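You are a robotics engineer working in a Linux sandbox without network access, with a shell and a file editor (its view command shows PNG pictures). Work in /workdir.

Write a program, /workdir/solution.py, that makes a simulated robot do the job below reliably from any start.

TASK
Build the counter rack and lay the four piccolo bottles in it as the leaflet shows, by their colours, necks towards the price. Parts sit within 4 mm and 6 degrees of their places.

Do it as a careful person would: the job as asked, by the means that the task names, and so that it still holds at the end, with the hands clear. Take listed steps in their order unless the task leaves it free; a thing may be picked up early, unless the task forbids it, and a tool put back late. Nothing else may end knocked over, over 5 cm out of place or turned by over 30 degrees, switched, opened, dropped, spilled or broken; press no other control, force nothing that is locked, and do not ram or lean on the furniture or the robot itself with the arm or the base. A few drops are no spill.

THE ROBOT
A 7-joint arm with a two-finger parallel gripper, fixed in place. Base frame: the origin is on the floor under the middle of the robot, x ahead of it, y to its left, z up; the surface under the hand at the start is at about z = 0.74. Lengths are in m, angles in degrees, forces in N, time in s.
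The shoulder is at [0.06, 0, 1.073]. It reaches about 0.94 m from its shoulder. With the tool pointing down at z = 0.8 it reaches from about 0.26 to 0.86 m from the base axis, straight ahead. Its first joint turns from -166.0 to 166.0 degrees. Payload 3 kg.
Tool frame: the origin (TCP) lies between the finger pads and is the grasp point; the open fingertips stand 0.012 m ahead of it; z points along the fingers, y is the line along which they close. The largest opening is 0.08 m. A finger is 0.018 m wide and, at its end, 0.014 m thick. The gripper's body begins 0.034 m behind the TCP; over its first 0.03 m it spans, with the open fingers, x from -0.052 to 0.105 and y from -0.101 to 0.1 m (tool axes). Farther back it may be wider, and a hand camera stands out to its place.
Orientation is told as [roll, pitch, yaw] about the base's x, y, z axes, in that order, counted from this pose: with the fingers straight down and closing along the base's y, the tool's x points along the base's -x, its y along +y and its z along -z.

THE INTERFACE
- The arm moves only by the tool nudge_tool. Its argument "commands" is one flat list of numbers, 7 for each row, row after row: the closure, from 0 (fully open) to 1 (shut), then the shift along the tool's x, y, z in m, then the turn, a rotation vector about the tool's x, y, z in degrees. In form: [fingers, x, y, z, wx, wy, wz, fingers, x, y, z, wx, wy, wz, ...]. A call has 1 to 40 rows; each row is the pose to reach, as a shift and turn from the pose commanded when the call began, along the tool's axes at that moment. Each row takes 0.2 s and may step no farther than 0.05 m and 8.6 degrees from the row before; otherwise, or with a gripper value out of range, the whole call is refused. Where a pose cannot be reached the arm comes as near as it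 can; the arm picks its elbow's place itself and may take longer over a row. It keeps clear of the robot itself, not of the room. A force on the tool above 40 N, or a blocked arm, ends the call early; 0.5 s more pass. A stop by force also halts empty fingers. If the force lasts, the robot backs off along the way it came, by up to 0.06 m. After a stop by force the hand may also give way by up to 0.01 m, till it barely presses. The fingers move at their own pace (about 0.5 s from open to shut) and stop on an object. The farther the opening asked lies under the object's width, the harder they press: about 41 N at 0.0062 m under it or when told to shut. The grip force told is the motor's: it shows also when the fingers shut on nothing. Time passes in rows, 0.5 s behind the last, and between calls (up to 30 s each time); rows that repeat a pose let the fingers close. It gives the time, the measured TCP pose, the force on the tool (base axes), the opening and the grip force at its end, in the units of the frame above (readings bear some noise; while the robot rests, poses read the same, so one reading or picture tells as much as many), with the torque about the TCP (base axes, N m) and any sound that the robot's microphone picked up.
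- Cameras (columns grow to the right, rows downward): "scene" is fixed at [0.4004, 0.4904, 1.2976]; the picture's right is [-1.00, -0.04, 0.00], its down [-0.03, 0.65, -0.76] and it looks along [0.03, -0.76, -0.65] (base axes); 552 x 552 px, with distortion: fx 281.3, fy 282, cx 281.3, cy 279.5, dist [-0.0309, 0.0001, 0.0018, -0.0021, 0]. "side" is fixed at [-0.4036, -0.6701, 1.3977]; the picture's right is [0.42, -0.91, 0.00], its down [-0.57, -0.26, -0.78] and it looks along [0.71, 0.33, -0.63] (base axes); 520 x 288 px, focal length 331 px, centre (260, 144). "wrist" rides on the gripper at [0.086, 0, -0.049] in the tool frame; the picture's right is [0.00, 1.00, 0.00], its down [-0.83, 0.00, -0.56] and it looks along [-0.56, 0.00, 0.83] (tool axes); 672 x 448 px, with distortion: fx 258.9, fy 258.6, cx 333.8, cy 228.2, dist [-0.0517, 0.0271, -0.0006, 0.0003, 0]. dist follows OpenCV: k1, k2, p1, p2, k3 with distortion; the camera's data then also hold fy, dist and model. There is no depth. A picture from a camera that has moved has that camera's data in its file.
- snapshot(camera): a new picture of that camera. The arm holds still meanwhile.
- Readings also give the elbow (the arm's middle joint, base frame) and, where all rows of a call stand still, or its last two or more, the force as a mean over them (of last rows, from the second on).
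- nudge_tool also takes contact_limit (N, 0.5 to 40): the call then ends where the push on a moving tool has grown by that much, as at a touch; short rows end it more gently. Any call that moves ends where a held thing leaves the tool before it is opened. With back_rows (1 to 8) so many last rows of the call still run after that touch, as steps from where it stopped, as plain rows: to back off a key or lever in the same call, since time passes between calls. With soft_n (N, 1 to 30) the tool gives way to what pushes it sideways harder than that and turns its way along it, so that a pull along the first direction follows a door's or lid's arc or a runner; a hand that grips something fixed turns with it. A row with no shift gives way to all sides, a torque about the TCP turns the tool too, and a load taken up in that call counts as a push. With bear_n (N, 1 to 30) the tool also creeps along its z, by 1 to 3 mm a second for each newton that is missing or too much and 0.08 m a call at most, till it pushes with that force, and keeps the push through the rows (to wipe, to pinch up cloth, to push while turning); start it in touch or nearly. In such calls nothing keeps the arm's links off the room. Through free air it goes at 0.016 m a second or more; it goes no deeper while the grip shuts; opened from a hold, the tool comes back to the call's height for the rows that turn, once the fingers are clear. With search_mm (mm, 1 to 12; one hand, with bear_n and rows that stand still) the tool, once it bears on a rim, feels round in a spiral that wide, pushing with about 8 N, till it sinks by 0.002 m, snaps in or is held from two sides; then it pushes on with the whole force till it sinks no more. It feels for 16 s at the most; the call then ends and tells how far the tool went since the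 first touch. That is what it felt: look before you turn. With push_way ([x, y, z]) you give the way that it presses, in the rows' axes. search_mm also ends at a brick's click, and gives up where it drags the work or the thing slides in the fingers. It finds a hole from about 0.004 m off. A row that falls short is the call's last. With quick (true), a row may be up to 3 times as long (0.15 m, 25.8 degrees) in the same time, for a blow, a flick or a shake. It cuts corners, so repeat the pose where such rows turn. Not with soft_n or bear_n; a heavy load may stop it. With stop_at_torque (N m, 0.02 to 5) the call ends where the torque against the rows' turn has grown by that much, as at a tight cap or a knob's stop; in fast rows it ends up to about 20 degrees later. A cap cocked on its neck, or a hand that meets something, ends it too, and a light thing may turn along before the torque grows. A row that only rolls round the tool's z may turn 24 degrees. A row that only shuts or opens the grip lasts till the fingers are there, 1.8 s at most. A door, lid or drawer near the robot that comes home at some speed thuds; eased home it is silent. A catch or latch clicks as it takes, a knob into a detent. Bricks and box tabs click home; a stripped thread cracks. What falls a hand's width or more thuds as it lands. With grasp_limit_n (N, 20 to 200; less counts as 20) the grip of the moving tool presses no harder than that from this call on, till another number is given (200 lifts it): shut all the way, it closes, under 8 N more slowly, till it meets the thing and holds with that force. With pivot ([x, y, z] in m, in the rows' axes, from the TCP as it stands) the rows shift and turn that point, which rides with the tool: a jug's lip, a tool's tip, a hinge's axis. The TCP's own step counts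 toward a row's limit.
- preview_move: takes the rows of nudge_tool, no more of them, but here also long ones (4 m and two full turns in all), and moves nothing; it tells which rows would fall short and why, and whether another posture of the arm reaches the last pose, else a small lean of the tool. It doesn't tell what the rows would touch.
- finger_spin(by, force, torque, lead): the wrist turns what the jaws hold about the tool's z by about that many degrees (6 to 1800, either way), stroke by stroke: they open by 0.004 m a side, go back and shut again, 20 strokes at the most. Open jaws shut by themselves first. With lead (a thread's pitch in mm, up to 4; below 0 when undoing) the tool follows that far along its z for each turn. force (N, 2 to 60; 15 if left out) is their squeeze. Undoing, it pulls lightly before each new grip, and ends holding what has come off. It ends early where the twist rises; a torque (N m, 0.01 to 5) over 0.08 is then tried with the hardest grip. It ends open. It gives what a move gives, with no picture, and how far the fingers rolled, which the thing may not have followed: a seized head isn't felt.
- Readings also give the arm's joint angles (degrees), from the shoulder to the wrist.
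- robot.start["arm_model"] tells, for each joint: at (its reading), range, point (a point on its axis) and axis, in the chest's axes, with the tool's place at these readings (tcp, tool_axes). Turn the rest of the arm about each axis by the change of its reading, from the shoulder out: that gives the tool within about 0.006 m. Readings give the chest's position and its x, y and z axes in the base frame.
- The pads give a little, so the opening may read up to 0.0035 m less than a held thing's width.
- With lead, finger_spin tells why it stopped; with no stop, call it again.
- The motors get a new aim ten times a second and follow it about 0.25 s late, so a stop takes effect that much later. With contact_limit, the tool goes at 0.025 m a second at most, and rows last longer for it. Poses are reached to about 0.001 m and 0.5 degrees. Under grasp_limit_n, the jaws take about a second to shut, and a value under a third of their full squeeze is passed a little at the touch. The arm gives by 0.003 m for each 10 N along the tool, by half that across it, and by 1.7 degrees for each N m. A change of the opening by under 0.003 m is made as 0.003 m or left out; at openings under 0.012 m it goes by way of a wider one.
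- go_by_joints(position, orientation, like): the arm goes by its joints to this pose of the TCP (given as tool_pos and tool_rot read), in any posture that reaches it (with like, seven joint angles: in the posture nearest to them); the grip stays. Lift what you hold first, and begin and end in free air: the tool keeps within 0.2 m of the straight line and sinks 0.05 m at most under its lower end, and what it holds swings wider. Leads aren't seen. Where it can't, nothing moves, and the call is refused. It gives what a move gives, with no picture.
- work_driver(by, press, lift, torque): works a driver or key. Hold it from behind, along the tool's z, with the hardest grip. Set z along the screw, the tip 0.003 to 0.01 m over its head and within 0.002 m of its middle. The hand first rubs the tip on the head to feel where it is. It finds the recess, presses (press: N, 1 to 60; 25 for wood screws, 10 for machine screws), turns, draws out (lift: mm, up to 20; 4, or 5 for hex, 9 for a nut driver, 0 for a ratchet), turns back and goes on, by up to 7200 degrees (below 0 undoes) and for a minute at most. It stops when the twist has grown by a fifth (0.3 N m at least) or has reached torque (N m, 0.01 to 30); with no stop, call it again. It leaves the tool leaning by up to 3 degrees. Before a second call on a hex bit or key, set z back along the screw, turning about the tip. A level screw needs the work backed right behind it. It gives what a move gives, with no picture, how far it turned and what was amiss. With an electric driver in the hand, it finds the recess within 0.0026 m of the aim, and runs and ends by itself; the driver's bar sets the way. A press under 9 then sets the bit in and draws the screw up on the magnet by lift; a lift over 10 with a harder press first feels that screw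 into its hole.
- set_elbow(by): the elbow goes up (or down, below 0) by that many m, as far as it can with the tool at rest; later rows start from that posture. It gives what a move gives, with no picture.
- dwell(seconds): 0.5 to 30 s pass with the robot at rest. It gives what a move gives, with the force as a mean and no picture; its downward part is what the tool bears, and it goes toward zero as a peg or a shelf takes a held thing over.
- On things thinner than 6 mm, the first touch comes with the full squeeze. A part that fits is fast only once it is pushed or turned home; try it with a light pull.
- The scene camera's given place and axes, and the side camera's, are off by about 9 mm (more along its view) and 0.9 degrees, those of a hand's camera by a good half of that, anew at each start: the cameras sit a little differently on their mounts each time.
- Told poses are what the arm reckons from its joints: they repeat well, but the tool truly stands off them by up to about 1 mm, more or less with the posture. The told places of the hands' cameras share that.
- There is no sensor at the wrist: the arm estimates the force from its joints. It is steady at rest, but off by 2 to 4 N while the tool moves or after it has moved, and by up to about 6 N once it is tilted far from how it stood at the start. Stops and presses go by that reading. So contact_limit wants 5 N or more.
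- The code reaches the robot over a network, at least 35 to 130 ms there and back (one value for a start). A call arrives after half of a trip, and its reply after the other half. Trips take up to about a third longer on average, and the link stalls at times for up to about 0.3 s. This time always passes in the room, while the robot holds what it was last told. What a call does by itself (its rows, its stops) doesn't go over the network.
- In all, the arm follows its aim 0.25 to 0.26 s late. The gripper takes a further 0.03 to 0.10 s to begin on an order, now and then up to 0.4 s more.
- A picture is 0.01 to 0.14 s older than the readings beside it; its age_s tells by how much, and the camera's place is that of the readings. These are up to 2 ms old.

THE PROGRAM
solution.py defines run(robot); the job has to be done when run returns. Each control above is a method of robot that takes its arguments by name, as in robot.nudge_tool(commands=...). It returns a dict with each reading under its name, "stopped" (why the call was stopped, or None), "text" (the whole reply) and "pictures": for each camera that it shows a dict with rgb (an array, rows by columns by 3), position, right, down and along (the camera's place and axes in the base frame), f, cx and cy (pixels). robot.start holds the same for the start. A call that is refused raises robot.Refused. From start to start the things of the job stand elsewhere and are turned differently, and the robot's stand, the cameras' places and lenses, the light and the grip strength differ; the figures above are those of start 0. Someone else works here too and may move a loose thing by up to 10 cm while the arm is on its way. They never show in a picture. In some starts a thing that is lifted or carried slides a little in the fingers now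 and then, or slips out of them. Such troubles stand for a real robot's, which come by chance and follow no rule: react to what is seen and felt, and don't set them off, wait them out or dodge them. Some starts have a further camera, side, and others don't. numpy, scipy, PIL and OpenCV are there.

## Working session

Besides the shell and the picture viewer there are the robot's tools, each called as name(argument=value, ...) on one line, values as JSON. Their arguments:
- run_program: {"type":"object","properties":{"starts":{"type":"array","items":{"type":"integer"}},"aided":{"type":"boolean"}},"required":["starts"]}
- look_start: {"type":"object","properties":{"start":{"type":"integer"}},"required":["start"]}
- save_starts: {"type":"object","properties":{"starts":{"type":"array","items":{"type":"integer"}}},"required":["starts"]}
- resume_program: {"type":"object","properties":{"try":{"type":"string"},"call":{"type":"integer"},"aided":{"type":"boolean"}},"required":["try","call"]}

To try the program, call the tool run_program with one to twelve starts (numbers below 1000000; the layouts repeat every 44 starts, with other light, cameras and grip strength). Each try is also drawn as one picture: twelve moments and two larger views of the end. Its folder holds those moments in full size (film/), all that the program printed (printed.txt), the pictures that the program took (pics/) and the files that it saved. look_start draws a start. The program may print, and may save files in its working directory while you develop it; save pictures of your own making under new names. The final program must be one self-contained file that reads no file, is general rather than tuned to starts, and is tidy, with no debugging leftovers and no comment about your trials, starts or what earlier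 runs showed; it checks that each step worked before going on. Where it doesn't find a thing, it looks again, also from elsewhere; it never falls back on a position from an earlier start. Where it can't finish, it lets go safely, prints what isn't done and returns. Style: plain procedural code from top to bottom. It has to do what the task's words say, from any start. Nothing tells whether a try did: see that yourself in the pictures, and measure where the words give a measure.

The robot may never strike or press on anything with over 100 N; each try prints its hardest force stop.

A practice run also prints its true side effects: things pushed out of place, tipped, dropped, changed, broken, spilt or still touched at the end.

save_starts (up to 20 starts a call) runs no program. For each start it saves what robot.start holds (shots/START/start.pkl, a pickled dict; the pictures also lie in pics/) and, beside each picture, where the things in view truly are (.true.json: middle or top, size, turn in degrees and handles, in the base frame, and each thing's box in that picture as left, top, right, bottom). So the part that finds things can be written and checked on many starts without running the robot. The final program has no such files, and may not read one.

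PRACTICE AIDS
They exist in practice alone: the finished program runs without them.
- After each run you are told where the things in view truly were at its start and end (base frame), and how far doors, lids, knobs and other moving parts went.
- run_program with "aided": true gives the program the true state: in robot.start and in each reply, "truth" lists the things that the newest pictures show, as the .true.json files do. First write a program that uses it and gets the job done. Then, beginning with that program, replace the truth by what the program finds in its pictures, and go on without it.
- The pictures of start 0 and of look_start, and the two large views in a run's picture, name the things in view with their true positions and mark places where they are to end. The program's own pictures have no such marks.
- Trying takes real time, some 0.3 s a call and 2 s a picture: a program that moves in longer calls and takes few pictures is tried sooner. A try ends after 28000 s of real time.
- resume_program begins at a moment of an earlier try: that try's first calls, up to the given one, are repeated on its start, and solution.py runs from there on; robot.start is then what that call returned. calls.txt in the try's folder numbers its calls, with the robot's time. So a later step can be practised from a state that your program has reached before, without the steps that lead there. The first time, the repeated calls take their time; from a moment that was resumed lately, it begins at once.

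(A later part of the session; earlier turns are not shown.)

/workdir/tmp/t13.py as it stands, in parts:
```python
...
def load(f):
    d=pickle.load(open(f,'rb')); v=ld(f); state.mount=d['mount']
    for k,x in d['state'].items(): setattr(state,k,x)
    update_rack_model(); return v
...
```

```bash
cd /workdir; cat src/c_motion.py src/d_world.py
```

```text
# ---------------------------------------------------------------- moving the hand

SHOULDER = np.array([0.06, 0.0, 1.073])
OPEN = 0.08


def tool_pose(position, yaw, pitch=0.0, roll=0.0):
    return make_pose(position, roll, pitch, yaw) @ FINGERS_DOWN


def tool_angles(pose):
    return Rotation.from_matrix((pose @ FINGERS_DOWN)[:3, :3]).as_euler("xyz", degrees=True)


def backed(hand, distance):
    return hand @ make_pose(-UP * distance)


def azimuth(position):
    return heading(position - SHOULDER)


def note(reply):
    state.reading = reply
    state.hand = make_pose(reply["tool_pos"], *reply["tool_rot"]) @ FINGERS_DOWN
    return reply


def path_to(goal, stride):
    """Poses on the straight way to a goal, turning the way round that the wrist allows."""
    start, first, last = state.hand[:3, 3], tool_angles(state.hand), tool_angles(goal)
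    wound = azimuth(start) - state.reading["joint angles"][6]
    first[2] = wound + wrap(first[2] - wound)
    last[2] = first[2] + wrap(last[2] - first[2])
    twist = last[2] - azimuth(goal[:3, 3]) - 47
    if abs(twist) > 187:
        last[2] -= 360 * np.sign(twist)
    roll, pitch, yaw = abs(last - first)
    count = int(max(np.linalg.norm(goal[:3, 3] - start) / stride, np.hypot(roll + yaw, pitch) / 7.5)) + 1
    return [make_pose(start + (goal[:3, 3] - start) * share, *(first + (last - first) * share)) @ FINGERS_DOWN
            for share in np.arange(1, count + 1) / count]


def rows_for(poses):
    rows, turn = [], np.zeros(3)
    for pose in poses:
        step = step_between(state.hand, pose)
        turn = min(step[3:], step[3:] - 360 * unit(step[3:]), key=lambda way: np.linalg.norm(way - turn))
        rows += [1 - state.opening / OPEN, *step[:3], *turn]
    return [float(value) for value in rows]


def is_at(goal, distance, angle):
    miss = step_between(state.hand, goal)
    return np.linalg.norm(miss[:3]) < distance and np.linalg.norm(miss[3:]) < angle


def move(goal, stride=0.04, exact=False, **limits):
    """Moves the hand straight to a pose and tells whether it got there."""
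    misses = 0
    while misses < 3:
        poses = path_to(goal, stride)[:21]
        if note(state.robot.nudge_tool(commands=rows_for(poses + poses[-1:]), **limits))["stopped"]:
            return False
        if is_at(goal, *((0.0005, 0.25) if exact else (0.005, 1.5))):
            return True
        misses += len(poses) < 21 or not is_at(poses[-1], 0.02, 5)
    return is_at(goal, 0.002, 1)


def rise_to(height):
    """Lifts the hand straight, or else, where the arm is cramped or stretched, towards the middle of its reach."""
    for aside in 0, np.clip(0.55 - np.hypot(*state.hand[:2, 3]), -0.08, 0.08):
        place = state.hand[:3, 3]
        if place[2] > height - 0.005 or move(shifted(state.hand, UP * (height - place[2]) + aside * level(azimuth(place)))):
            return True
        if state.reading["stopped"]:
            break
    return False


def mend_posture():
    """Brings the elbow back over the shoulder when the arm has wound itself up; with a load, only near a joint's limit."""
    first, second, third, _, fifth = np.abs(state.reading["joint angles"][:5])
    if max(first, third) < 155 and second < 92 if state.held else third < 55 and fifth < 135:
        return
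    bearing = float(azimuth(state.hand[:3, 3]))
    rest = tool_pose(0.55 * level(bearing) + 1.15 * UP, bearing)
    rise_to(1.1)
    if np.hypot(*state.hand[:2, 3]) > 0.6:
        move(shifted(state.hand, rest[:3, 3] - state.hand[:3, 3]))
    try:
        note(state.robot.go_by_joints(position=rest[:3, 3].tolist(), orientation=[0, 0, bearing],
                                      like=[bearing, 0, 0, 100, 0, 80, 0]))
    except state.robot.Refused:
        note(state.robot.set_elbow(by=0.2))


def set_fingers(opening):
    state.opening = opening
    return note(state.robot.nudge_tool(commands=rows_for([state.hand] * 3)))["grip_width"]


def look():
    picture = state.robot.snapshot(camera="wrist")["pictures"]["wrist"]
    return make_view(picture, state.hand, state.reading["grip_width"])


def viewpoint(target, distance, yaw, pitch):
    """The pose of the hand from which the camera sees a point a little above the middle of its picture."""
    pose = tool_pose((0, 0, 0), yaw, pitch)
    return shifted(pose, target - apply(pose @ state.lens, distance * unit(np.array([0, -0.2, 1]))))


def stretch(hand):
    """How far the wrist stands from the shoulder with the hand in a pose."""
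    x, y, z = apply(np.linalg.inv(hand), SHOULDER)
    return np.hypot(np.hypot(x, y) - 0.088, z + 0.207)


def hand_corners(opening):
    tips = [(x, y, 0.012) for x in (-0.009, 0.009) for y in (-opening / 2 - 0.014, opening / 2 + 0.014)]
    return np.array(tips + [(x, y, -0.034) for x in (-0.052, 0.105) for y in (-0.101, 0.101)])


def clearance(hand, opening, points):
    """How far the fingers and the gripper's body stay from the points, on their way in along the tool's z."""
    x, y, z = apply(np.linalg.inv(hand), points).T
    fingers = np.max([abs(x) - 0.011, z - 0.012, abs(y) - opening / 2 - 0.015 - np.maximum(-0.008 - z, 0)], 0)
    body = np.max([abs(x - 0.0265) - 0.0785, z + 0.034, abs(y) - 0.101], 0)
    return np.minimum(fingers, body).min(initial=1.0)


def points_of(things):
    return np.concatenate([np.zeros((0, 3))] + [apply(thing.pose, MODELS[thing.kind].points) for thing in things])


def travel(goal, lowest=0.0, **arrival):
    """Goes to a pose over everything that stands near the way, and tells whether it got there."""
    mend_posture()
    start, end = state.hand[:3, 3], goal[:3, 3]
    stops = [start, end]
    if abs(azimuth(end) - azimuth(start)) > 70:
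        stops.insert(1, 0.5 * level((azimuth(end) + azimuth(start)) / 2))
    way = np.concatenate([np.linspace(a, b, 12) for a, b in zip(stops, stops[1:])])
    points = points_of(state.loose + ([state.rack] if state.rack else []))
    near = np.linalg.norm(points[:, None, :2] - way[:, :2], axis=2).min(1) < 0.17
    load = np.r_[hand_corners(OPEN), points_of([state.held] if state.held else [])]
    hanging = max(pose[2, 3] - apply(pose, load)[:, 2].min() for pose in path_to(goal, 1.0) + [state.hand])
    height = max(points[near, 2].max(initial=TABLE + 0.04) + hanging + (0.02 if state.held else 0.06), end[2], lowest)
    if not rise_to(height):
        return False
    if len(stops) > 2 and not move(tool_pose(stops[1] + UP * max(height, start[2]), heading(stops[1]))):
        return False
    if end[2] < height - 0.005 and not move(shifted(goal, UP * (height - end[2]))):
        if state.reading["stopped"] or np.linalg.norm(state.hand[:2, 3] - end[:2]) > 0.04:
            return False
    return move(goal, **arrival)


# ---------------------------------------------------------------- where things are

# The leaflet's steps in their order, in the plinth's frame: its price is on the side towards -y.
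STEPS = [
    ("green bottle", make_pose((-0.04, 0.004, 0.056), roll=90)),
    ("pink bottle", make_pose((0.04, 0.004, 0.056), roll=90)),
    *[("post", make_pose((x, y, 0.067))) for y in (0.057, -0.057) for x in (-0.1, 0.1)],
    ("low rail", make_pose((0, 0.057, 0.096))),
    ("tall rail", make_pose((0, -0.057, 0.096))),
    ("pink bottle", make_pose((-0.04, 0.004, 0.136), roll=90)),
    ("green bottle", make_pose((0.04, 0.004, 0.136), roll=90)),
]
# For each step, the later steps whose parts lie on top of its part.
COVERED_BY = [(6, 7), (6, 7), (6,), (6,), (7,), (7,), (8, 9), (8, 9), (), ()]

# How a part may lie, as (height over the table, roll, turn after which it looks the same); first as it is laid out.
RESTS = {
    "bottle": [(0.031, 90, 360), (0.06, 90, 360), (0.14, 90, 360)],
    "post": [(0.06, 0, 5), (0.016, 90, 180), (0.04, 90, 180), (0.085, 90, 180)],
    "rail": [(0.006, 0, 180), (0.018, 92, 360), (0.037, 180, 180), (0.096, 0, 180)],
}
# The share of a part's outline that a picture bears out when it is in plain view.
CLEAR_MATCH = {"bottle": 0.46, "post": 0.57, "rail": 0.59, "rack": 0.55}
# How far a pose may be off before a fit, along and about x, y and z.
ROUGH = (0.006, 0.006, 0.006, 3, 3, 3)
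FINE = (0.003, 0.003, 0.002, 1, 1, 2)


def family(kind):
    return kind.split()[-1]


def merit(found):
    """Above 0 where a fit is borne out as well as that of a part in plain view."""
    return found.support - CLEAR_MATCH[family(found.kind)]


def misfit(kind, pose, other):
    """The distance and the angle between two poses of a part, leaving out turns that do not change it."""
    angles = [angle_between(pose[:3, 2], other[:3, 2])]
    if kind == "post":
        angles = [min(angles[0], 180 - angles[0])]
    if family(kind) == "rail":
        angles.append(90 - abs(90 - angle_between(pose[:3, 0], other[:3, 0])))
    return np.linalg.norm(pose[:3, 3] - other[:3, 3]), max(angles)


def agrees(kind, pose, other, distance, angle):
    return np.all(np.less(misfit(kind, pose, other), (distance, angle)))


def rack_parts():
    """The parts that belong to the rack by now, its two fixed rails included."""
    fixed = [("low rail", make_pose((0, 0.057, 0.016))), ("tall rail", make_pose((0, -0.057, 0.016)))]
    return [SimpleNamespace(kind=kind, pose=state.rack.pose @ pose) for kind, pose in fixed + list(state.placed.values())]


def update_rack_model():
    MODELS["rack"] = model(*PLINTH, *[moved(MODELS[kind].solid, pose) for kind, pose in state.placed.values()])


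def screens_for(part=None):
    """The faces of everything known that may hide a part."""
    held = [SimpleNamespace(kind=state.held.kind, pose=state.hand @ state.held.pose)] if state.held else []
    return faces_of([thing for thing in [state.rack] + state.loose + held if thing and thing is not part])


def look_down_on(point, distance=0.42):
    """A picture from above; the hand stays within easy reach for it."""
    bearing = heading(point)
    target = level(bearing) * np.clip(np.hypot(*point[:2]), 0.4, 0.66) + UP * TABLE
    travel(viewpoint(target, distance, bearing, 20))
    return look()


def in_plain_view(view, part):
    """Whether most of a part lies inside the picture and is not hidden by the rack."""
    points = points_of([part])[::8]
    if in_picture(view, project(view, points)).mean() < 0.8:
        return False
    return part.kind == "rack" or hidden(camera(view)[:3, 3], points, *faces_of([state.rack])).mean() < 0.4


def colours_of(view, part):
    """How much of each colour the picture shows at a part's probe points."""
    return read_maps(view, apply(part.pose, MODELS[part.kind].probes)).mean(1)


def shows_colour(view, part):
    return not MODELS[part.kind].colour or colours_of(view, part)[MODELS[part.kind].colour] > 0.55


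def shows_other_colour(view, part):
    if family(part.kind) != "bottle":
        return False
    colours = colours_of(view, part)
    return colours[[GREEN, PINK]].max() > colours[MODELS[part.kind].colour] + 0.15


def sightings(view, kind, rest, count):
    """Fits of a part at its likeliest places in a picture."""
    height, roll, turn = rest
    found = []
    poses = (pose for _, pose in candidates(view, kind, make_pose(UP * (TABLE + height), roll), range(0, turn, 5)))
    for pose in islice((pose for pose in poses if in_plain_view(view, SimpleNamespace(kind=kind, pose=pose))), count):
        seen = fit([view], kind, pose, ROUGH)
        if seen.extent > 28 and in_plain_view(view, seen) and shows_colour(view, seen):
            found.append(seen)
    return found


def darkest_poses(place, views):
    """Poses of a post near a place, however it leans, in which it would cover dark pixels in all the pictures."""
    ends = np.array([[place, place]])
    for spread in 0.022, 0.009, 0.005, 0.003:
        ends = np.resize(ends, (len(SCATTER), 2, 3)) + spread * SCATTER.reshape(-1, 2, 3)
        middles, axes = ends.mean(1), unit(ends[:, 1] - ends[:, 0])
        probes = middles[:, None] + axes[:, None] * np.linspace(-0.04, 0.04, 11)[:, None]
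        darkness = np.min([read_maps(view, probes)[DARK] for view in views], 0).mean(1)
        ends = probes[np.argsort(-darkness)[:20]][:, [0, -1]]
    return [make_pose((a + b) / 2, 0, angle_between(UP, b - a), heading(b - a)) for a, b in ends[::4]]


def triangulate(found, view, views):
    """Fits a sighting to all pictures that show it, trying other depths and slopes; gives it if they bear it out."""
    eye, length = view.told[:3, 3], found.pose[:3, 0 if family(found.kind) == "rail" else 2]
    others = [other for other in views if np.linalg.norm(other.told[:3, 3] - eye) > 0.07 and in_plain_view(other, found)]
    others.sort(key=lambda other: abs(np.linalg.norm(other.told[:3, 3] - eye) - 0.25))
    if merit(found) < -0.2 or not others:
        return []
    sight, starts = unit(found.pose[:3, 3] - eye), []
    for depth, slope in product((0, -0.012, 0.012, -0.025, 0.025), (0, -10, 10, -20, 20)):
        turn = found.pose[:3, :3].T @ unit(np.cross(sight, length)) * slope
        starts.append(stepped(shifted(found.pose, sight * depth), np.r_[0, 0, 0, turn]))
    if found.kind == "post":
        starts = starts[:15] + darkest_poses(found.pose[:3, 3], [view] + others[:3])
    found = best_fit([view, others[0]], found.kind, starts, ROUGH)
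    found = best_fit([view] + others[:2], found.kind, [found.pose], ROUGH)
    found.stray = True
    return [found] if merit(found) > -0.105 and points_of([found])[:, 2].min() > TABLE - 0.006 else []


def find_rack(bearings):
    """Looks for the rack in one direction after another, and tells whether it was found."""
    for bearing in bearings:
        view = look_down_on(0.56 * level(bearing))
        seen = sightings(view, "rack", (0, 0, 360), 4)
        seen += [fit([view], "rack", found.pose @ make_pose(yaw=180), ROUGH) for found in seen]
        if seen and max(map(merit, seen)) > -0.05:
            state.rack = max(seen, key=merit)
            return True
    return False


def fit_plinth(view, pose):
    """Fits the plinth in a picture of a camera that may still be a centimetre or two off its told place."""
    found = best_fit([view], "rack", [pose], FINE)
    starts = [shifted(pose, (x, y, 0)) for x, y in product((0, -0.014, 0.014), repeat=2)]
    return found if merit(found) > 0.05 else max(found, best_fit([view], "rack", starts, ROUGH), key=merit)


def calibrate_on_rack():
    """Looks at the plinth from several sides to learn its place, which way it faces, and how the camera is mounted."""
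    middle, views = state.rack.pose[:3, 3] + 0.03 * UP, []
    for aside, turn, pitch in (0.12, 0, 18), (-0.12, 0, 12), (0, -70, 5), (0, 110, 20):
        travel(viewpoint(middle + aside * level(azimuth(middle) + 90), 0.27, azimuth(middle) + turn, pitch))
        views.append(look())
    ways = [[fit_plinth(view, state.rack.pose @ make_pose(yaw=turn)) for view in views] for turn in (0, 180)]
    fits = max(ways, key=lambda way: sum(map(merit, way)))
    for _ in range(3):
        good = [(view, found) for view, found in zip(views, fits) if merit(found) > -0.1]
        if len(good) < 2:
            return False
        state.rack.pose = calibrate(*zip(*good))
        fits = [fit_plinth(view, state.rack.pose) for view in views]
    return len(good) == len(views) and np.mean(list(map(merit, fits))) > 0


def locate_rack(view):
    """The rack's pose as a close picture shows it, or None if it does not stand where it did."""
    found = best_fit([view], "rack", [state.rack.pose], (0.003, 0.003, 0.001, 0.3, 0.3, 1), screens_for(state.rack))
    if found.extent < 60:
        return state.rack.pose
    if merit(found) < -0.2:
        return None
    state.rack.pose = make_pose([*found.pose[:2, 3], TABLE], yaw=heading(found.pose[:, 0]))
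    return found.pose


def find_rack_again():
    bearing = heading(state.rack.pose[:3, 3])
    return find_rack([bearing + turn for turn in (0, 15, -15)])


def locate(view, part):
    """Fits a known part in a close picture; a bottle is also tried shifted, as its label can pass for its end."""
    shifts = (0, -0.018, 0.018) if family(part.kind) == "bottle" else (0,)
    starts = [part.pose @ make_pose(UP * shift) for shift in shifts]
    return best_fit([view], part.kind, starts, (0.005, 0.005, 0.003, 1.5, 1.5, 3), screens_for(part))


def forget(part):
    state.loose = [other for other in state.loose if other is not part]


def overlaps(a, b, share=0.5):
    gaps = np.linalg.norm(points_of([a])[::16, None] - points_of([b])[::16], axis=2)
    return np.mean(gaps.min(1) < 0.008) > share


def clashes(a, b):
    """Whether two parts cannot both lie where they were seen."""
    if family(a.kind) == family(b.kind) == "bottle":
        cores = [apply(part.pose, np.linspace(-0.08, 0, 9)[:, None] * UP) for part in (a, b)]
        return np.linalg.norm(cores[0][:, None] - cores[1], axis=2).min() < 0.035
    return overlaps(a, b)


def belief(found):
    doubts = sum(agrees(found.kind, found.pose, other.pose, 0.012, 8) for other in state.refuted)
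    return merit(found) + 0.06 * (found.stray - doubts)


def settle(seen):
    """Takes the best sightings that leave each other room as the loose parts; returns the kinds still in doubt."""
    state.loose, missing = [], [kind for number, (kind, _) in enumerate(STEPS) if number not in state.placed]
    for found in sorted(seen, key=belief, reverse=True):
        if found.kind not in missing or belief(found) <= -0.1:
            continue
        if not any(clashes(found, other) for other in state.loose + rack_parts()):
            state.loose.append(found)
            missing.remove(found.kind)
    return set(missing + [found.kind for found in state.loose if belief(found) < 0])


def survey(first=None, aside=0):
    """Looks over the table, round a given point first, till every part that is still to be fitted has been found.

    Parts are first sought as they are laid out, then, from three pictures on, as strays that lie in any other way.
    """
    bearing = heading(state.rack.pose[:3, 3]) + aside
    spots = [] if first is None else [apply(make_pose(yaw=turn), first) for turn in (0, 14, -14)]
    spots += [reach * level(bearing + turn) for reach, turn in
              ((0.6, 28), (0.6, -28), (0.6, 0), (0.7, -20), (0.7, 20), (0.5, 50), (0.4, 0), (0.5, -50))]
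    views, seen, known, searched = [], [], list(state.loose), set()
    for spot in spots:
        views.append(look_down_on(spot))
        for part in [part for part in known if in_plain_view(views[-1], part)]:
            known = [other for other in known if other is not part]
            seen.append(best_fit(views[-1:], part.kind, [part.pose], FINE))
            seen[-1].stray = part.stray
        for stage, number in np.ndindex(5 if len(views) > 2 else 1, len(views)):
            for kind in settle(seen + known):
                if stage <= len(RESTS[family(kind)]) and (stage, number, kind) not in searched:
                    searched.add((stage, number, kind))
                    rest = RESTS[family(kind)][max(stage - 1, 0)]
                    for found in sightings(views[number], kind, rest, 9 if kind == "post" else 6):
                        if stage == 0:
                            seen.append(found)
                        elif not any(overlaps(found, other) for other in state.loose if belief(other) > 0):
                            seen += triangulate(found, views[number], views)
        if not settle(seen + known) or len(views) > 4 and len(state.loose) + len(state.placed) == len(STEPS):
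            return


def check_place(number, views):
    """Notes whether the part of a step sits in its place; one that lies beside its place is noted as loose."""
    kind, slot = STEPS[number]
    state.placed.pop(number, None)
    update_rack_model()
    state.loose = [part for part in state.loose if not agrees(kind, part.pose, state.rack.pose @ slot, 0.012, 10)]
    beside = []
    for view in views:
        found = locate(view, SimpleNamespace(kind=kind, pose=state.rack.pose @ slot))
        if merit(found) < -0.15 or found.extent < 25 or shows_other_colour(view, found):
            continue
        state.loose.append(found)
        rack = locate_rack(view)
        forget(found)
        if rack is not None and agrees(kind, found.pose, rack @ slot, 0.003, 4):
            state.placed[number] = kind, np.linalg.inv(rack) @ found.pose
            update_rack_model()
            return True
        beside = [found]
    state.loose += beside
    return False


def next_steps():
    """The places that may be filled now: the first open one, or any open socket, the farthest first."""
    numbers = [number for number in range(len(STEPS)) if number not in state.placed]
    if not numbers or STEPS[numbers[0]][0] != "post":
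        return numbers[:1]
    return sorted((number for number in numbers if STEPS[number][0] == "post"),
                  key=lambda number: -np.hypot(*(state.rack.pose @ STEPS[number][1])[:2, 3]))


def inspect_rack():
    """Looks at the rack from two sides and checks every part on it that the hand could still take off."""
    for _ in range(2):
        middle, views = state.rack.pose[:3, 3] + 0.08 * UP, []
        for aside in 0.07, -0.07:
            travel(viewpoint(middle + aside * level(azimuth(middle) + 90), 0.24, azimuth(middle), 12))
            views.append(look())
        if any(locate_rack(view) is not None for view in views):
            uncovered = [number for number in state.placed if not set(COVERED_BY[number]) & set(state.placed)]
            for number in uncovered + next_steps():
                check_place(number, views)
            return True
        if not find_rack_again():
            break
    return False
```

```bash
cd /workdir; ls runs | tail -30; cat tmp/devhook.py; cat tmp/dg.sh; cat tmp/ctx.sh; cat tmp/mkrestore.py tmp/restore.py
```

```text
048_start157
048_start158
048_start159
049_start160
049_start161
049_start162
049_start163
049_start176
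049_start177
049_start178
049_start179
049_start180
049_start181
050_start182
050_start183
050_start184
050_start185
050_start186
050_start187
050_start188
050_start189
051_start183
052_start190
052_start191
052_start192
052_start193
052_start194
052_start195
052_start196
052_start197


import pickle as _pickle, time as _time
_log=open('log.txt','w',buffering=1); _dev=SimpleNamespace(seen=[],n=0,truth=None,calls=0,depth=0)
np.set_printoptions(suppress=True,linewidth=250,precision=2)
def log(*a): print(' '*_dev.depth,*a,file=_log)
def _ps(p): return f"({' '.join(f'{x*1000:.1f}' for x in p[:3,3])} | {' '.join(f'{x:.1f}' for x in Rotation.from_matrix(p[:3,:3]).as_euler('xyz',degrees=True))})"
def _s(x):
    if isinstance(x,np.ndarray): return _ps(x) if x.shape==(4,4) else str(x)
    if isinstance(x,SimpleNamespace):
        if hasattr(x,'light'): return 'view'
        if not hasattr(x,'kind') and not hasattr(x,'number'): return 'opt'
        if hasattr(x,'number'): return f'plan {x.cost:.1f} #{x.number} o{x.opening} {_s(x.part)} inhand{_ps(x.in_hand)}'
        return f"{x.kind}{_ps(x.pose)}"+(f' m{merit(x):+.2f}/{x.extent:.0f}' +'s'*getattr(x,'stray',0) if hasattr(x,'support') else '')
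    if isinstance(x,(list,tuple)): return '['+', '.join(_s(y) for y in x[:3])+(f' ..{len(x)}]' if len(x)>3 else ']')
    return str(x)
class _Spy:
    def __init__(s,r): s.r=r; s.start=r.start; s.Refused=r.Refused
    def __getattr__(s,name):
        def call(**kw):
            _dev.calls+=1
            r=getattr(s.r,name)(**kw)
            if r.get('truth'): _dev.truth=r['truth']
            if name=='snapshot' and r.get('truth'): _watch(r['truth'])
            if name=='snapshot':
                _dev.n+=1
                d={'pictures':r['pictures'],'truth':r.get('truth'),'lens':state.lens,'mount':state.mount,'last':{k:v for k,v in state.reading.items() if k not in('pictures','arm_model')},
                   'state':{k:getattr(state,k,None) for k in('rack','held','placed','loose','refuted','failed','holders','homes')}}
                _pickle.dump(d,open(f'{_dev.n:03d}.pkl','wb')); log(f'[{_dev.calls}] pic',_dev.n)
            elif name=='preview_move': log(f'[{_dev.calls}] preview',r['text'])
            else:
                extra=[l for l in r['text'].split('\n') if l.split(':')[0] not in r and not l.startswith('stops so')]
                log(f'[{_dev.calls}] t',r['t'],len(kw.get('commands',[]))//7,{k:v for k,v in kw.items() if k!='commands'} or '',r['tool_pos'],r['tool_rot'],'F',r['wrist_force'],'w',r['grip_width'],'q',[round(q) for q in r['joint angles']],('STOP '+r['stopped']) if r['stopped'] else '',extra or '')
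            return r
        return call
def _trace(name,enter=True,after=None):
    f=globals().get(name)
    if f is None: return
    def g(*a,**k):
        if enter: log('>',name,*[_s(x) for x in a])
        _dev.depth+=1; t=_time.process_time()
        try: r=f(*a,**k)
        finally: _dev.depth-=1
        log('<',name,_s(r),f'cpu{_time.process_time()-t:.1f}' if enter else '',after(a,r) if after else '')
        return r
    globals()[name]=g
def _hold(a,r): return _ps(state.held.pose)
for _n in ('find_rack','pick','place','put_back','park','lower_into','roll_over','carry_clear','draw_clear','inspect_rack','check_place'): _trace(_n)
_trace('calibrate_on_rack',after=lambda a,r:(state.mount*[1e3,1e3,1e3,1,1,1],_ps(state.rack.pose)))
_trace('survey',after=lambda a,r:''.join('\n      '+_s(x) for x in state.loose))
for _n in ('best_fit','best_plan','line_up'): _trace(_n,False)
_trace('measure_hold',False,_hold)
_run=run
def run(robot):
    _dev.seen+=robot.start.get('truth') or []
    try: _run(_Spy(robot))
    finally:
        for n,(k,p) in sorted(state.placed.items()): log('placed',n,k,_ps(p))
        print('placed',len(state.placed),'pics',_dev.n,'cpu',round(_time.process_time()),_verdict())
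def _verdict():
    T=_dev.truth or []; P=[t for t in T if 'plinth' in t['name']]
    if not P: return ''
    R=np.linalg.inv(make_pose(np.array(P[0]['centre'])-[0,0,.027],yaw=P[0]['yaw'])); out=[]
    for k,p in STEPS:
        c=p[:3,3]+UP*{'low rail':.013,'tall rail':.019}.get(k,0)
        out.append(min([np.linalg.norm(apply(R,t['centre'])-c) for t in T if family(k) in t['name']]+[.099]))
    return 'err '+' '.join(f'{e*1000:.0f}' for e in out)
def _watch(T):
    for t in T:
        if not any(k in t['name'] for k in('rack','cradle','piccolo','parts board','leaflet')): continue
        same=[o for o in _dev.seen if o['name']==t['name']]
        d=min([np.linalg.norm(np.subtract(o['centre'],t['centre'])) for o in same]+[9])
        if d>.003 and np.linalg.norm(state.hand[:3,3]-t['centre'])>(.045 if state.held else 0): log('TRUTH',t['name'],t['centre'],t['yaw'],t['tilt'],f'{d*1000:.0f}')
        if d>.003: _dev.seen.append(t)
#!/bin/bash
# digest of a run with mishaps
for d in "$@"; do echo "== $d"; grep -E 'DROP|left the tool|> pick.*[0-9]s inhand|< (pick|place|lower_into|measure_hold) False|line_up None|roll_over|^      [a-z].*[0-9]s$|TRUTH.* (8[0-9]|9[0-9]|1[0-7][0-9]|[2-7][0-9]) [0-9]+$|best_plan None|> park|passed its limit|blocked|put_back|search_mm|find_rack' $d/log.txt | grep -v 'TRUTH piccolo.* 90 [0-9]*$' | sed -E 's/ q \[[^]]*\]//; s/ cpu[0-9.]+//; s/\] t .*STOP stopped in row [0-9]+:/]/; s/\] t .*search_mm.*/] search/' | cut -c1-125 | uniq | head -${N:-40}; done
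#!/bin/bash
# ctx.sh run pattern before after [nth]
n=$(grep -n -m${5:-1} -- "$2" $1/log.txt | tail -1 | cut -d: -f1); sed -n "$((n-$3)),$((n+$4))p" $1/log.txt | sed 's/ q \[[^]]*\]//' | cut -c1-${W:-170}; echo
import sys,pickle
d=pickle.load(open(sys.argv[1],'rb')); st=d['state']
for x in st['loose']+[st['rack']]:
    if hasattr(x,'matches'): del x.matches
st['refuted']=[]; st['failed']=[]
open('/workdir/tmp/rest_data.py','w').write('\nRESTORE="'+pickle.dumps({k:d[k] for k in('mount','lens','state')}).hex()+'"\n')


_find=find_everything
def find_everything():
    import glob
    d=_pickle.loads(bytes.fromhex(RESTORE)); state.mount,state.lens=d['mount'],d['lens']
    for k,x in d['state'].items(): setattr(state,k,x)
    state.holders=state.holders if getattr(state,'holders',None) is not None else np.zeros((0,3)); state.failed=[]; state.refuted=[]; state.opening=min(state.reading['grip_width'],OPEN)
    update_rack_model(); survey(); return True
_run2=run
def run(robot):
    robot.start.setdefault('pictures',{})['wrist']=robot.snapshot(camera='wrist')['pictures']['wrist']; _run2(robot)
```

```bash
cd /workdir; for r in runs/05[012]_*; do n=$(grep -c "roll_over" $r/log.txt 2>/dev/null); [ "$n" != "0" ] && echo $r $n; done; grep -n -A14 "> roll_over" runs/051*/log.txt | cut -c1-200 | head -60
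```

```text
runs/050_start183 16
runs/050_start189 2
runs/051_start183 6
runs/052_start191 16
runs/052_start192 16
runs/052_start193 2
runs/052_start194 16
runs/052_start197 16
13: > roll_over low rail(485.2 -58.1 776.4 | 91.5 -9.3 55.1) m+0.06/350s
14- < roll_over False cpu0.1 
15- > carry_clear low rail(485.2 -58.1 776.4 | 91.5 -9.3 55.1) m+0.06/350s
16-  > pick opt
17-   [3] t 822.1 14  [0.4885, -0.0756, 0.9241] [1.7, -9.3, 54.9] F [1.4, -1.7, 0.5] w 0.08 q [6, -6, -18, 150, 14, 34, -78]  
18-   [4] t 823.4 3  [0.4904, -0.0765, 0.8506] [1.7, -9.2, 54.9] F [1.9, -1.5, 1.0] w 0.08 q [7, 7, -16, 150, 29, 24, -91]  
19-   [5] pic 2
20-   < best_fit low rail(485.9 -58.2 778.6 | 90.7 -9.4 55.1) m+0.05/210  
21-   [6] t 825.0 3  [0.4905, -0.0767, 0.8496] [1.6, -9.2, 54.9] F [1.2, -1.1, 0.7] w 0.0438 q [7, 8, -16, 150, 29, 23, -91]  
22-   [7] t 827.1 2 {'contact_limit': 14} [0.4932, -0.0707, 0.8186] [0.8, -9.7, 55.3] F [0.8, -3.2, 1.9] w 0.0438 q [5, 13, -12, 148, 38, 19, -98]  
23-   [8] t 828.2 2 {'contact_limit': 14} [0.4935, -0.0715, 0.8177] [0.4, -9.3, 55.4] F [0.0, -2.9, 2.2] w 0.0438 q [5, 13, -12, 148, 38, 18, -98]  
24-   [9] t 829.2 2 {'contact_limit': 14} [0.4934, -0.0713, 0.8176] [0.8, -9.7, 54.8] F [0.2, -0.8, 1.5] w 0.0438 q [5, 13, -12, 148, 39, 19, -98]  
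25-   [10] t 831.6 9 {'contact_limit': 12} [0.496, -0.0655, 0.7791] [0.8, -8.9, 54.9] F [1.1, -1.0, 0.9] w 0.0438 q [2, 21, -7, 145, 46, 14, -104]  
26-   [11] pic 3
27-   < best_fit low rail(486.1 -58.1 778.9 | 90.7 -10.0 54.9) m+0.05/150  
--
100: > roll_over low rail(537.5 -221.7 760.0 | 89.7 0.0 79.6) m+0.30/156s
101-  [34] t 870.1 15  [0.5795, -0.23, 1.0502] [-19.9, -0.3, -100.3] F [2.1, -1.7, 0.7] w 0.0796 q [8, 19, -34, 97, 5, 86, 72]  
102-  [35] t 879.4 7 {'contact_limit': 14} [0.58, -0.229, 0.8405] [-20.1, 0.2, -100.3] F [1.1, -2.8, 1.5] w 0.0796 q [3, 36, -28, 106, 14, 62, 68]  
103-  [36] pic 8
104-  < best_fit low rail(537.4 -222.5 762.0 | 90.2 -0.3 79.6) m+0.10/344  
105-  [37] t 881.0 3  [0.58, -0.2289, 0.8406] [-20.1, 0.2, -100.3] F [1.1, -2.8, 1.4] w 0.0396 q [3, 36, -28, 106, 14, 62, 68]  
106-  [38] t 883.6 3 {'contact_limit': 14} [0.5643, -0.2278, 0.7999] [-20.4, 0.1, -100.6] F [2.1, 0.6, -0.4] w 0.0396 q [2, 39, -27, 109, 15, 58, 68]  
107-  [39] t 884.6 2 {'contact_limit': 14} [0.5649, -0.2274, 0.7996] [-20.4, 0.1, -100.6] F [2.0, -0.8, 0.8] w 0.0396 q [2, 39, -27, 109, 15, 58, 68]  
108-  [40] t 885.7 2 {'contact_limit': 14} [0.5648, -0.2274, 0.7995] [-20.6, 0.6, -100.1] F [2.1, -0.4, 2.4] w 0.0396 q [2, 39, -27, 108, 15, 58, 67]  
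109-  [41] t 888.1 9 {'contact_limit': 10} [0.5551, -0.2254, 0.7724] [-20.2, 0.1, -100.5] F [1.3, -0.9, 4.1] w 0.0396 q [2, 41, -26, 110, 16, 54, 67]  
110-  [42] t 889.5 3  [0.5545, -0.2258, 0.7732] [-20.8, 0.4, -100.5] F [1.0, -0.3, 5.3] w 0.028 q [2, 41, -26, 110, 16, 55, 67]  
111-  [43] t 892.7 12 {'contact_limit': 15} [0.5543, -0.2263, 0.779] [22.1, 0.1, -100.1] F [-0.8, -2.1, 2.2] w 0.0256 q [-41, 33, 23, 133, 54, -9, 22]  
112-  [44] t 894.9 8  [0.5305, -0.2212, 0.7836] [22.5, 0.2, -100.0] F [1.2, -1.0, 1.3] w 0.0316 q [-50, 33, 32, 137, 52, -13, 20]  
113-  [45] t 897.0 7  [0.531, -0.2216, 0.8434] [22.1, 0.1, -100.1] F [-0.2, -2.3, 0.2] w 0.0316 q [-31, 18, 13, 140, 55, 0, 25]  
114- < roll_over True cpu0.2 
--
180: > roll_over low rail(546.6 -224.2 759.4 | 80.1 -0.0 79.8) m+0.17/448s
181-  [60] t 935.4 13  [0.5889, -0.232, 1.0498] [-20.3, -0.1, -100.4] F [1.0, -2.8, 1.5] w 0.08 q [-6, 19, -18, 94, 1, 87, 75]  
182-  [61] t 944.5 7 {'contact_limit': 14} [0.5892, -0.2325, 0.8441] [-19.9, 0.1, -100.3] F [1.2, -1.0, 0.9] w 0.08 q [-8, 34, -16, 104, 6, 63, 74]  
183-  [62] pic 14
184-  < best_fit low rail(547.0 -224.6 759.9 | 80.8 -0.9 79.4) m-0.21/345  
185-  [63] t 946.3 3  [0.5892, -0.2325, 0.8443] [-19.9, 0.1, -100.3] F [1.1, -1.1, 0.8] w 0.043 q [-8, 34, -16, 104, 6, 63, 74]  
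186-  [64] t 948.9 3 {'contact_limit': 14} [0.5734, -0.2288, 0.802] [-19.9, 0.1, -100.3] F [2.0, -0.7, -0.3] w 0.043 q [-10, 36, -14, 107, 5, 57, 74]  
187-  [65] t 951.4 9 {'contact_limit': 10} [0.5637, -0.2276, 0.7737] [-20.1, -0.3, -100.0] F [2.8, 0.4, -1.5] w 0.043 q [-10, 39, -14, 109, 5, 53, 74]  
188-  [66] t 952.8 3  [0.5641, -0.2281, 0.7748] [-20.0, -0.3, -100.0] F [3.0, -0.2, 0.7] w 0.0272 q [-10, 39, -14, 109, 5, 53, 74]  
189-  [67] t 955.8 12 {'contact_limit': 15} [0.5552, -0.2262, 0.7792] [33.0, -0.4, -100.2] F [1.8, -2.1, 0.9] w 0.0264 q [-57, 40, 33, 140, 14, -27, 49]  
190-  [68] t 958.0 8  [0.5314, -0.2216, 0.784] [32.9, -0.4, -100.2] F [2.2, -2.5, 1.3] w 0.0324 q [-61, 38, 34, 145, 12, -29, 49]  
191-  [69] t 960.3 8  [0.5311, -0.2216, 0.8433] [32.9, -0.4, -100.2] F [0.9, -3.2, 0.2] w 0.0324 q [-66, 27, 40, 149, 13, -22, 53]  
192- < roll_over True cpu0.2 
193- [70] t 961.8 4  [0.5316, -0.2213, 0.9502] [32.9, -0.4, -100.2] F [1.7, -0.8, -1.3] w 0.0324 q [-108, 11, 81, 152, 6, -5, 65]  
194- [71] t 963.6 3  [0.5316, -0.2214, 0.9502] [33.0, -0.3, -100.2] F [1.4, -0.8, -1.2] w 0.08 q [-108, 11, 81, 152, 6, -5, 65]  
```

```bash
cd /workdir; cat tmp/show.py; ls runs/052_start197/*.pkl | tail -3; grep -n "DROP" runs/052_start19[1247]/log.txt; python tmp/show.py tmp/o.png 2 1 runs/052_start197/050 runs/052_start194/052 runs/052_start192/091 runs/052_start191/067
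```

```text
import sys,cv2,numpy as np,pickle,glob
out=sys.argv[1]; nc=int(sys.argv[2]); sc=float(sys.argv[3]); ims=[]
for a in sys.argv[4:]:
    f=glob.glob(a+'*.pkl')[0]; im=pickle.load(open(f,'rb'))['pictures']['wrist']['rgb'][:,:,::-1]
    im=cv2.resize(im,None,fx=sc,fy=sc,interpolation=cv2.INTER_AREA if sc<1 else cv2.INTER_CUBIC); cv2.putText(im,f[5:-4],(3,14),0,.45,(0,255,255),1); ims.append(im)
while len(ims)%nc: ims.append(ims[0]*0)
cv2.imwrite(out,np.vstack([np.hstack(ims[i:i+nc]) for i in range(0,len(ims),nc)]))
runs/052_start197/071.pkl
runs/052_start197/072.pkl
runs/052_start197/073.pkl
runs/052_start191/log.txt:430: DROP 6 0.019 0.18
runs/052_start191/log.txt:516: DROP 7 0.009 0.53
runs/052_start192/log.txt:394: DROP 6 0.055 0.53
runs/052_start192/log.txt:882: DROP 7 0.05 0.38
runs/052_start194/log.txt:389: DROP 6 0.062 0.61
runs/052_start197/log.txt:386: DROP 6 0.008 0.03
```

View /workdir/tmp/o.png

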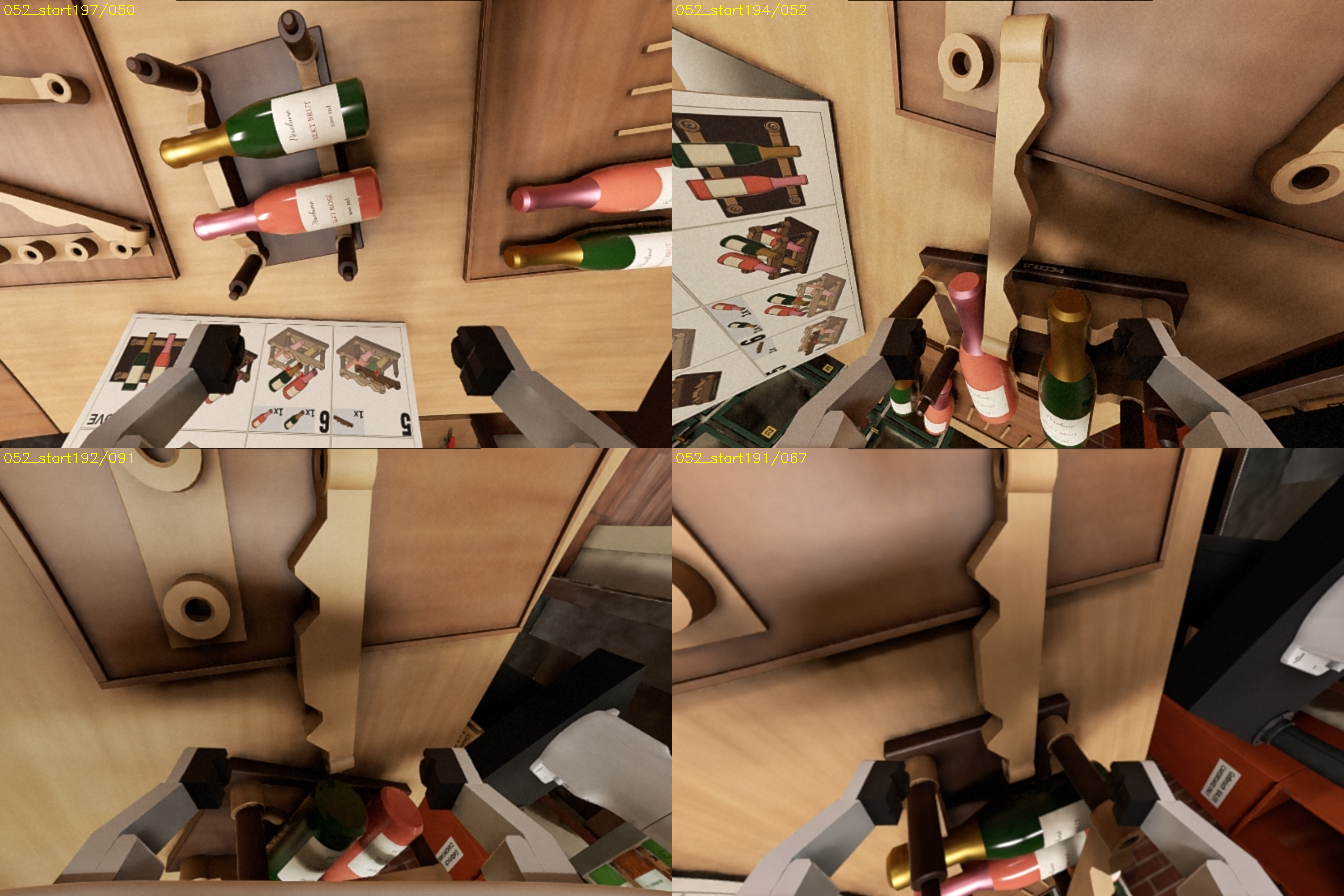

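```bash
cd /workdir; cat > tmp/t25.py <<'E'
import json,glob,numpy as np
for d in sorted(glob.glob('shots/*'),key=lambda s:int(s.split('/')[1]))[:32]:
    T={}
    for f in glob.glob(d+'/pics/*.true.json'):
        j=json.load(open(f)); j=j if isinstance(j,list) else j.get('things',j)
        for t in j: T[(t['name'],tuple(np.round(t['centre'],3)))]=t
    T=list(T.values()); B=[t for t in T if 'board' in t['name']]
    if not B: continue
    B=B[0]; a=np.radians(B['yaw']); R=np.array([[np.cos(a),np.sin(a)],[-np.sin(a),np.cos(a)]])
    print(d,B['name'],np.round(B['centre'],2),B['size'],B['yaw'],[(t['name'][:14],*np.round(R@(np.array(t['centre'])-B['centre'])[:2]*1000).astype(int).tolist(),round(t['yaw']-B['yaw'])) for t in T if 'cradle' in t['name'] or 'rail' in t['name']],[np.round(R@(np.array(t['centre'])-B['centre'])[:2]*1000).astype(int).tolist() for t in T if 'post' in t['name']][:1])
E
python tmp/t25.py | cut -c1-260 | head -20
```

```text
shots/0 parts board [ 0.6  -0.08  0.75] [0.27, 0.32, 0.014] -135.0 [('low cradle rai', 693, -3, -3), ('tall cradle ra', 689, -93, -3)] [[607, 91]]
shots/1 parts board [0.61 0.27 0.75] [0.27, 0.32, 0.029] -43.0 [('low cradle rai', -2, 54, -1), ('tall cradle ra', 1, -80, 0)] [[-90, 99]]
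shots/2 parts board [0.19 0.63 0.75] [0.27, 0.32, 0.014] -41.0 [('low cradle rai', 633, -55, -19), ('tall cradle ra', 609, -130, -6)] [[537, 57]]
shots/3 parts board [0.29 0.61 0.75] [0.27, 0.32, 0.014] -51.0 [('low cradle rai', 572, 72, 4), ('tall cradle ra', 579, -17, 4)] [[476, 155]]
shots/4 parts board [0.15 0.66 0.75] [0.27, 0.32, 0.014] -53.0 [('low cradle rai', 608, 79, 191), ('tall cradle ra', 638, 6, 13)] [[509, 161]]
shots/5 parts board [0.21 0.63 0.75] [0.27, 0.32, 0.014] -44.0 [('low cradle rai', 602, -44, -19), ('tall cradle ra', 614, -138, 0)] [[523, 42]]
shots/6 parts board [0.25 0.62 0.75] [0.27, 0.32, 0.014] -43.0 [('low cradle rai', 592, 5, -4), ('tall cradle ra', 586, -85, -4)] [[508, 100]]
shots/7 parts board [ 0.52 -0.22  0.75] [0.27, 0.32, 0.029] -100.0 [('low cradle rai', -1, 10, 0), ('tall cradle ra', 0, -79, 0)] [[-91, 100]]
shots/8 parts board [0.62 0.15 0.75] [0.27, 0.32, 0.029] -49.0 [('low cradle rai', 0, 11, 0), ('tall cradle ra', 1, -80, 0)] [[-91, 100]]
shots/9 parts board [0.64 0.16 0.75] [0.27, 0.32, 0.029] -46.0 [('low cradle rai', 0, 10, 0), ('tall cradle ra', -15, -80, 203)] [[-91, 99]]
shots/10 parts board [0.63 0.22 0.75] [0.27, 0.32, 0.029] -45.0 [('low cradle rai', 0, 10, 0), ('tall cradle ra', 0, -81, 0)] [[-91, 100]]
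shots/11 parts board [0.13 0.6  0.75] [0.27, 0.32, 0.014] -34.0 [('low cradle rai', 685, -157, -8), ('tall cradle ra', 690, -210, -2)] [[607, -27]]
shots/12 parts board [0.09 0.65 0.75] [0.27, 0.32, 0.014] -54.0 [('low cradle rai', 642, 110, -1), ('tall cradle ra', 640, 21, -1)] [[554, 202]]
shots/13 parts board [0.17 0.67 0.75] [0.27, 0.32, 0.014] -46.0 [('low cradle rai', 623, -10, -2), ('tall cradle ra', 619, -100, -2)] [[536, 83]]
shots/15 parts board [0.6  0.13 0.75] [0.27, 0.32, 0.029] -50.0 [('low cradle rai', 1, 10, 0), ('tall cradle ra', 1, -80, 0)] [[-90, 99]]
shots/16 parts board [0.67 0.14 0.75] [0.27, 0.32, 0.029] -38.0 [('low cradle rai', 0, 10, 0), ('tall cradle ra', 1, -81, 0)] [[-91, 99]]
shots/17 parts board [0.57 0.18 0.75] [0.27, 0.32, 0.029] -50.0 [('low cradle rai', -1, 10, 0), ('tall cradle ra', -1, -80, 0)] [[-90, 100]]
shots/18 parts board [0.52 0.42 0.75] [0.27, 0.32, 0.014] -85.0 [('low cradle rai', 609, -30, 2), ('tall cradle ra', 612, -120, 2)] [[516, 56]]
shots/19 parts board [0.15 0.58 0.75] [0.27, 0.32, 0.014] -49.0 [('low cradle rai', 553, 72, 155), ('tall cradle ra', 550, -35, -5)] [[478, 153]]
shots/20 parts board [0.13 0.61 0.75] [0.27, 0.32, 0.014] -36.0 [('low cradle rai', 639, -48, 187), ('tall cradle ra', 666, -168, 187)] [[564, 2]]
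```

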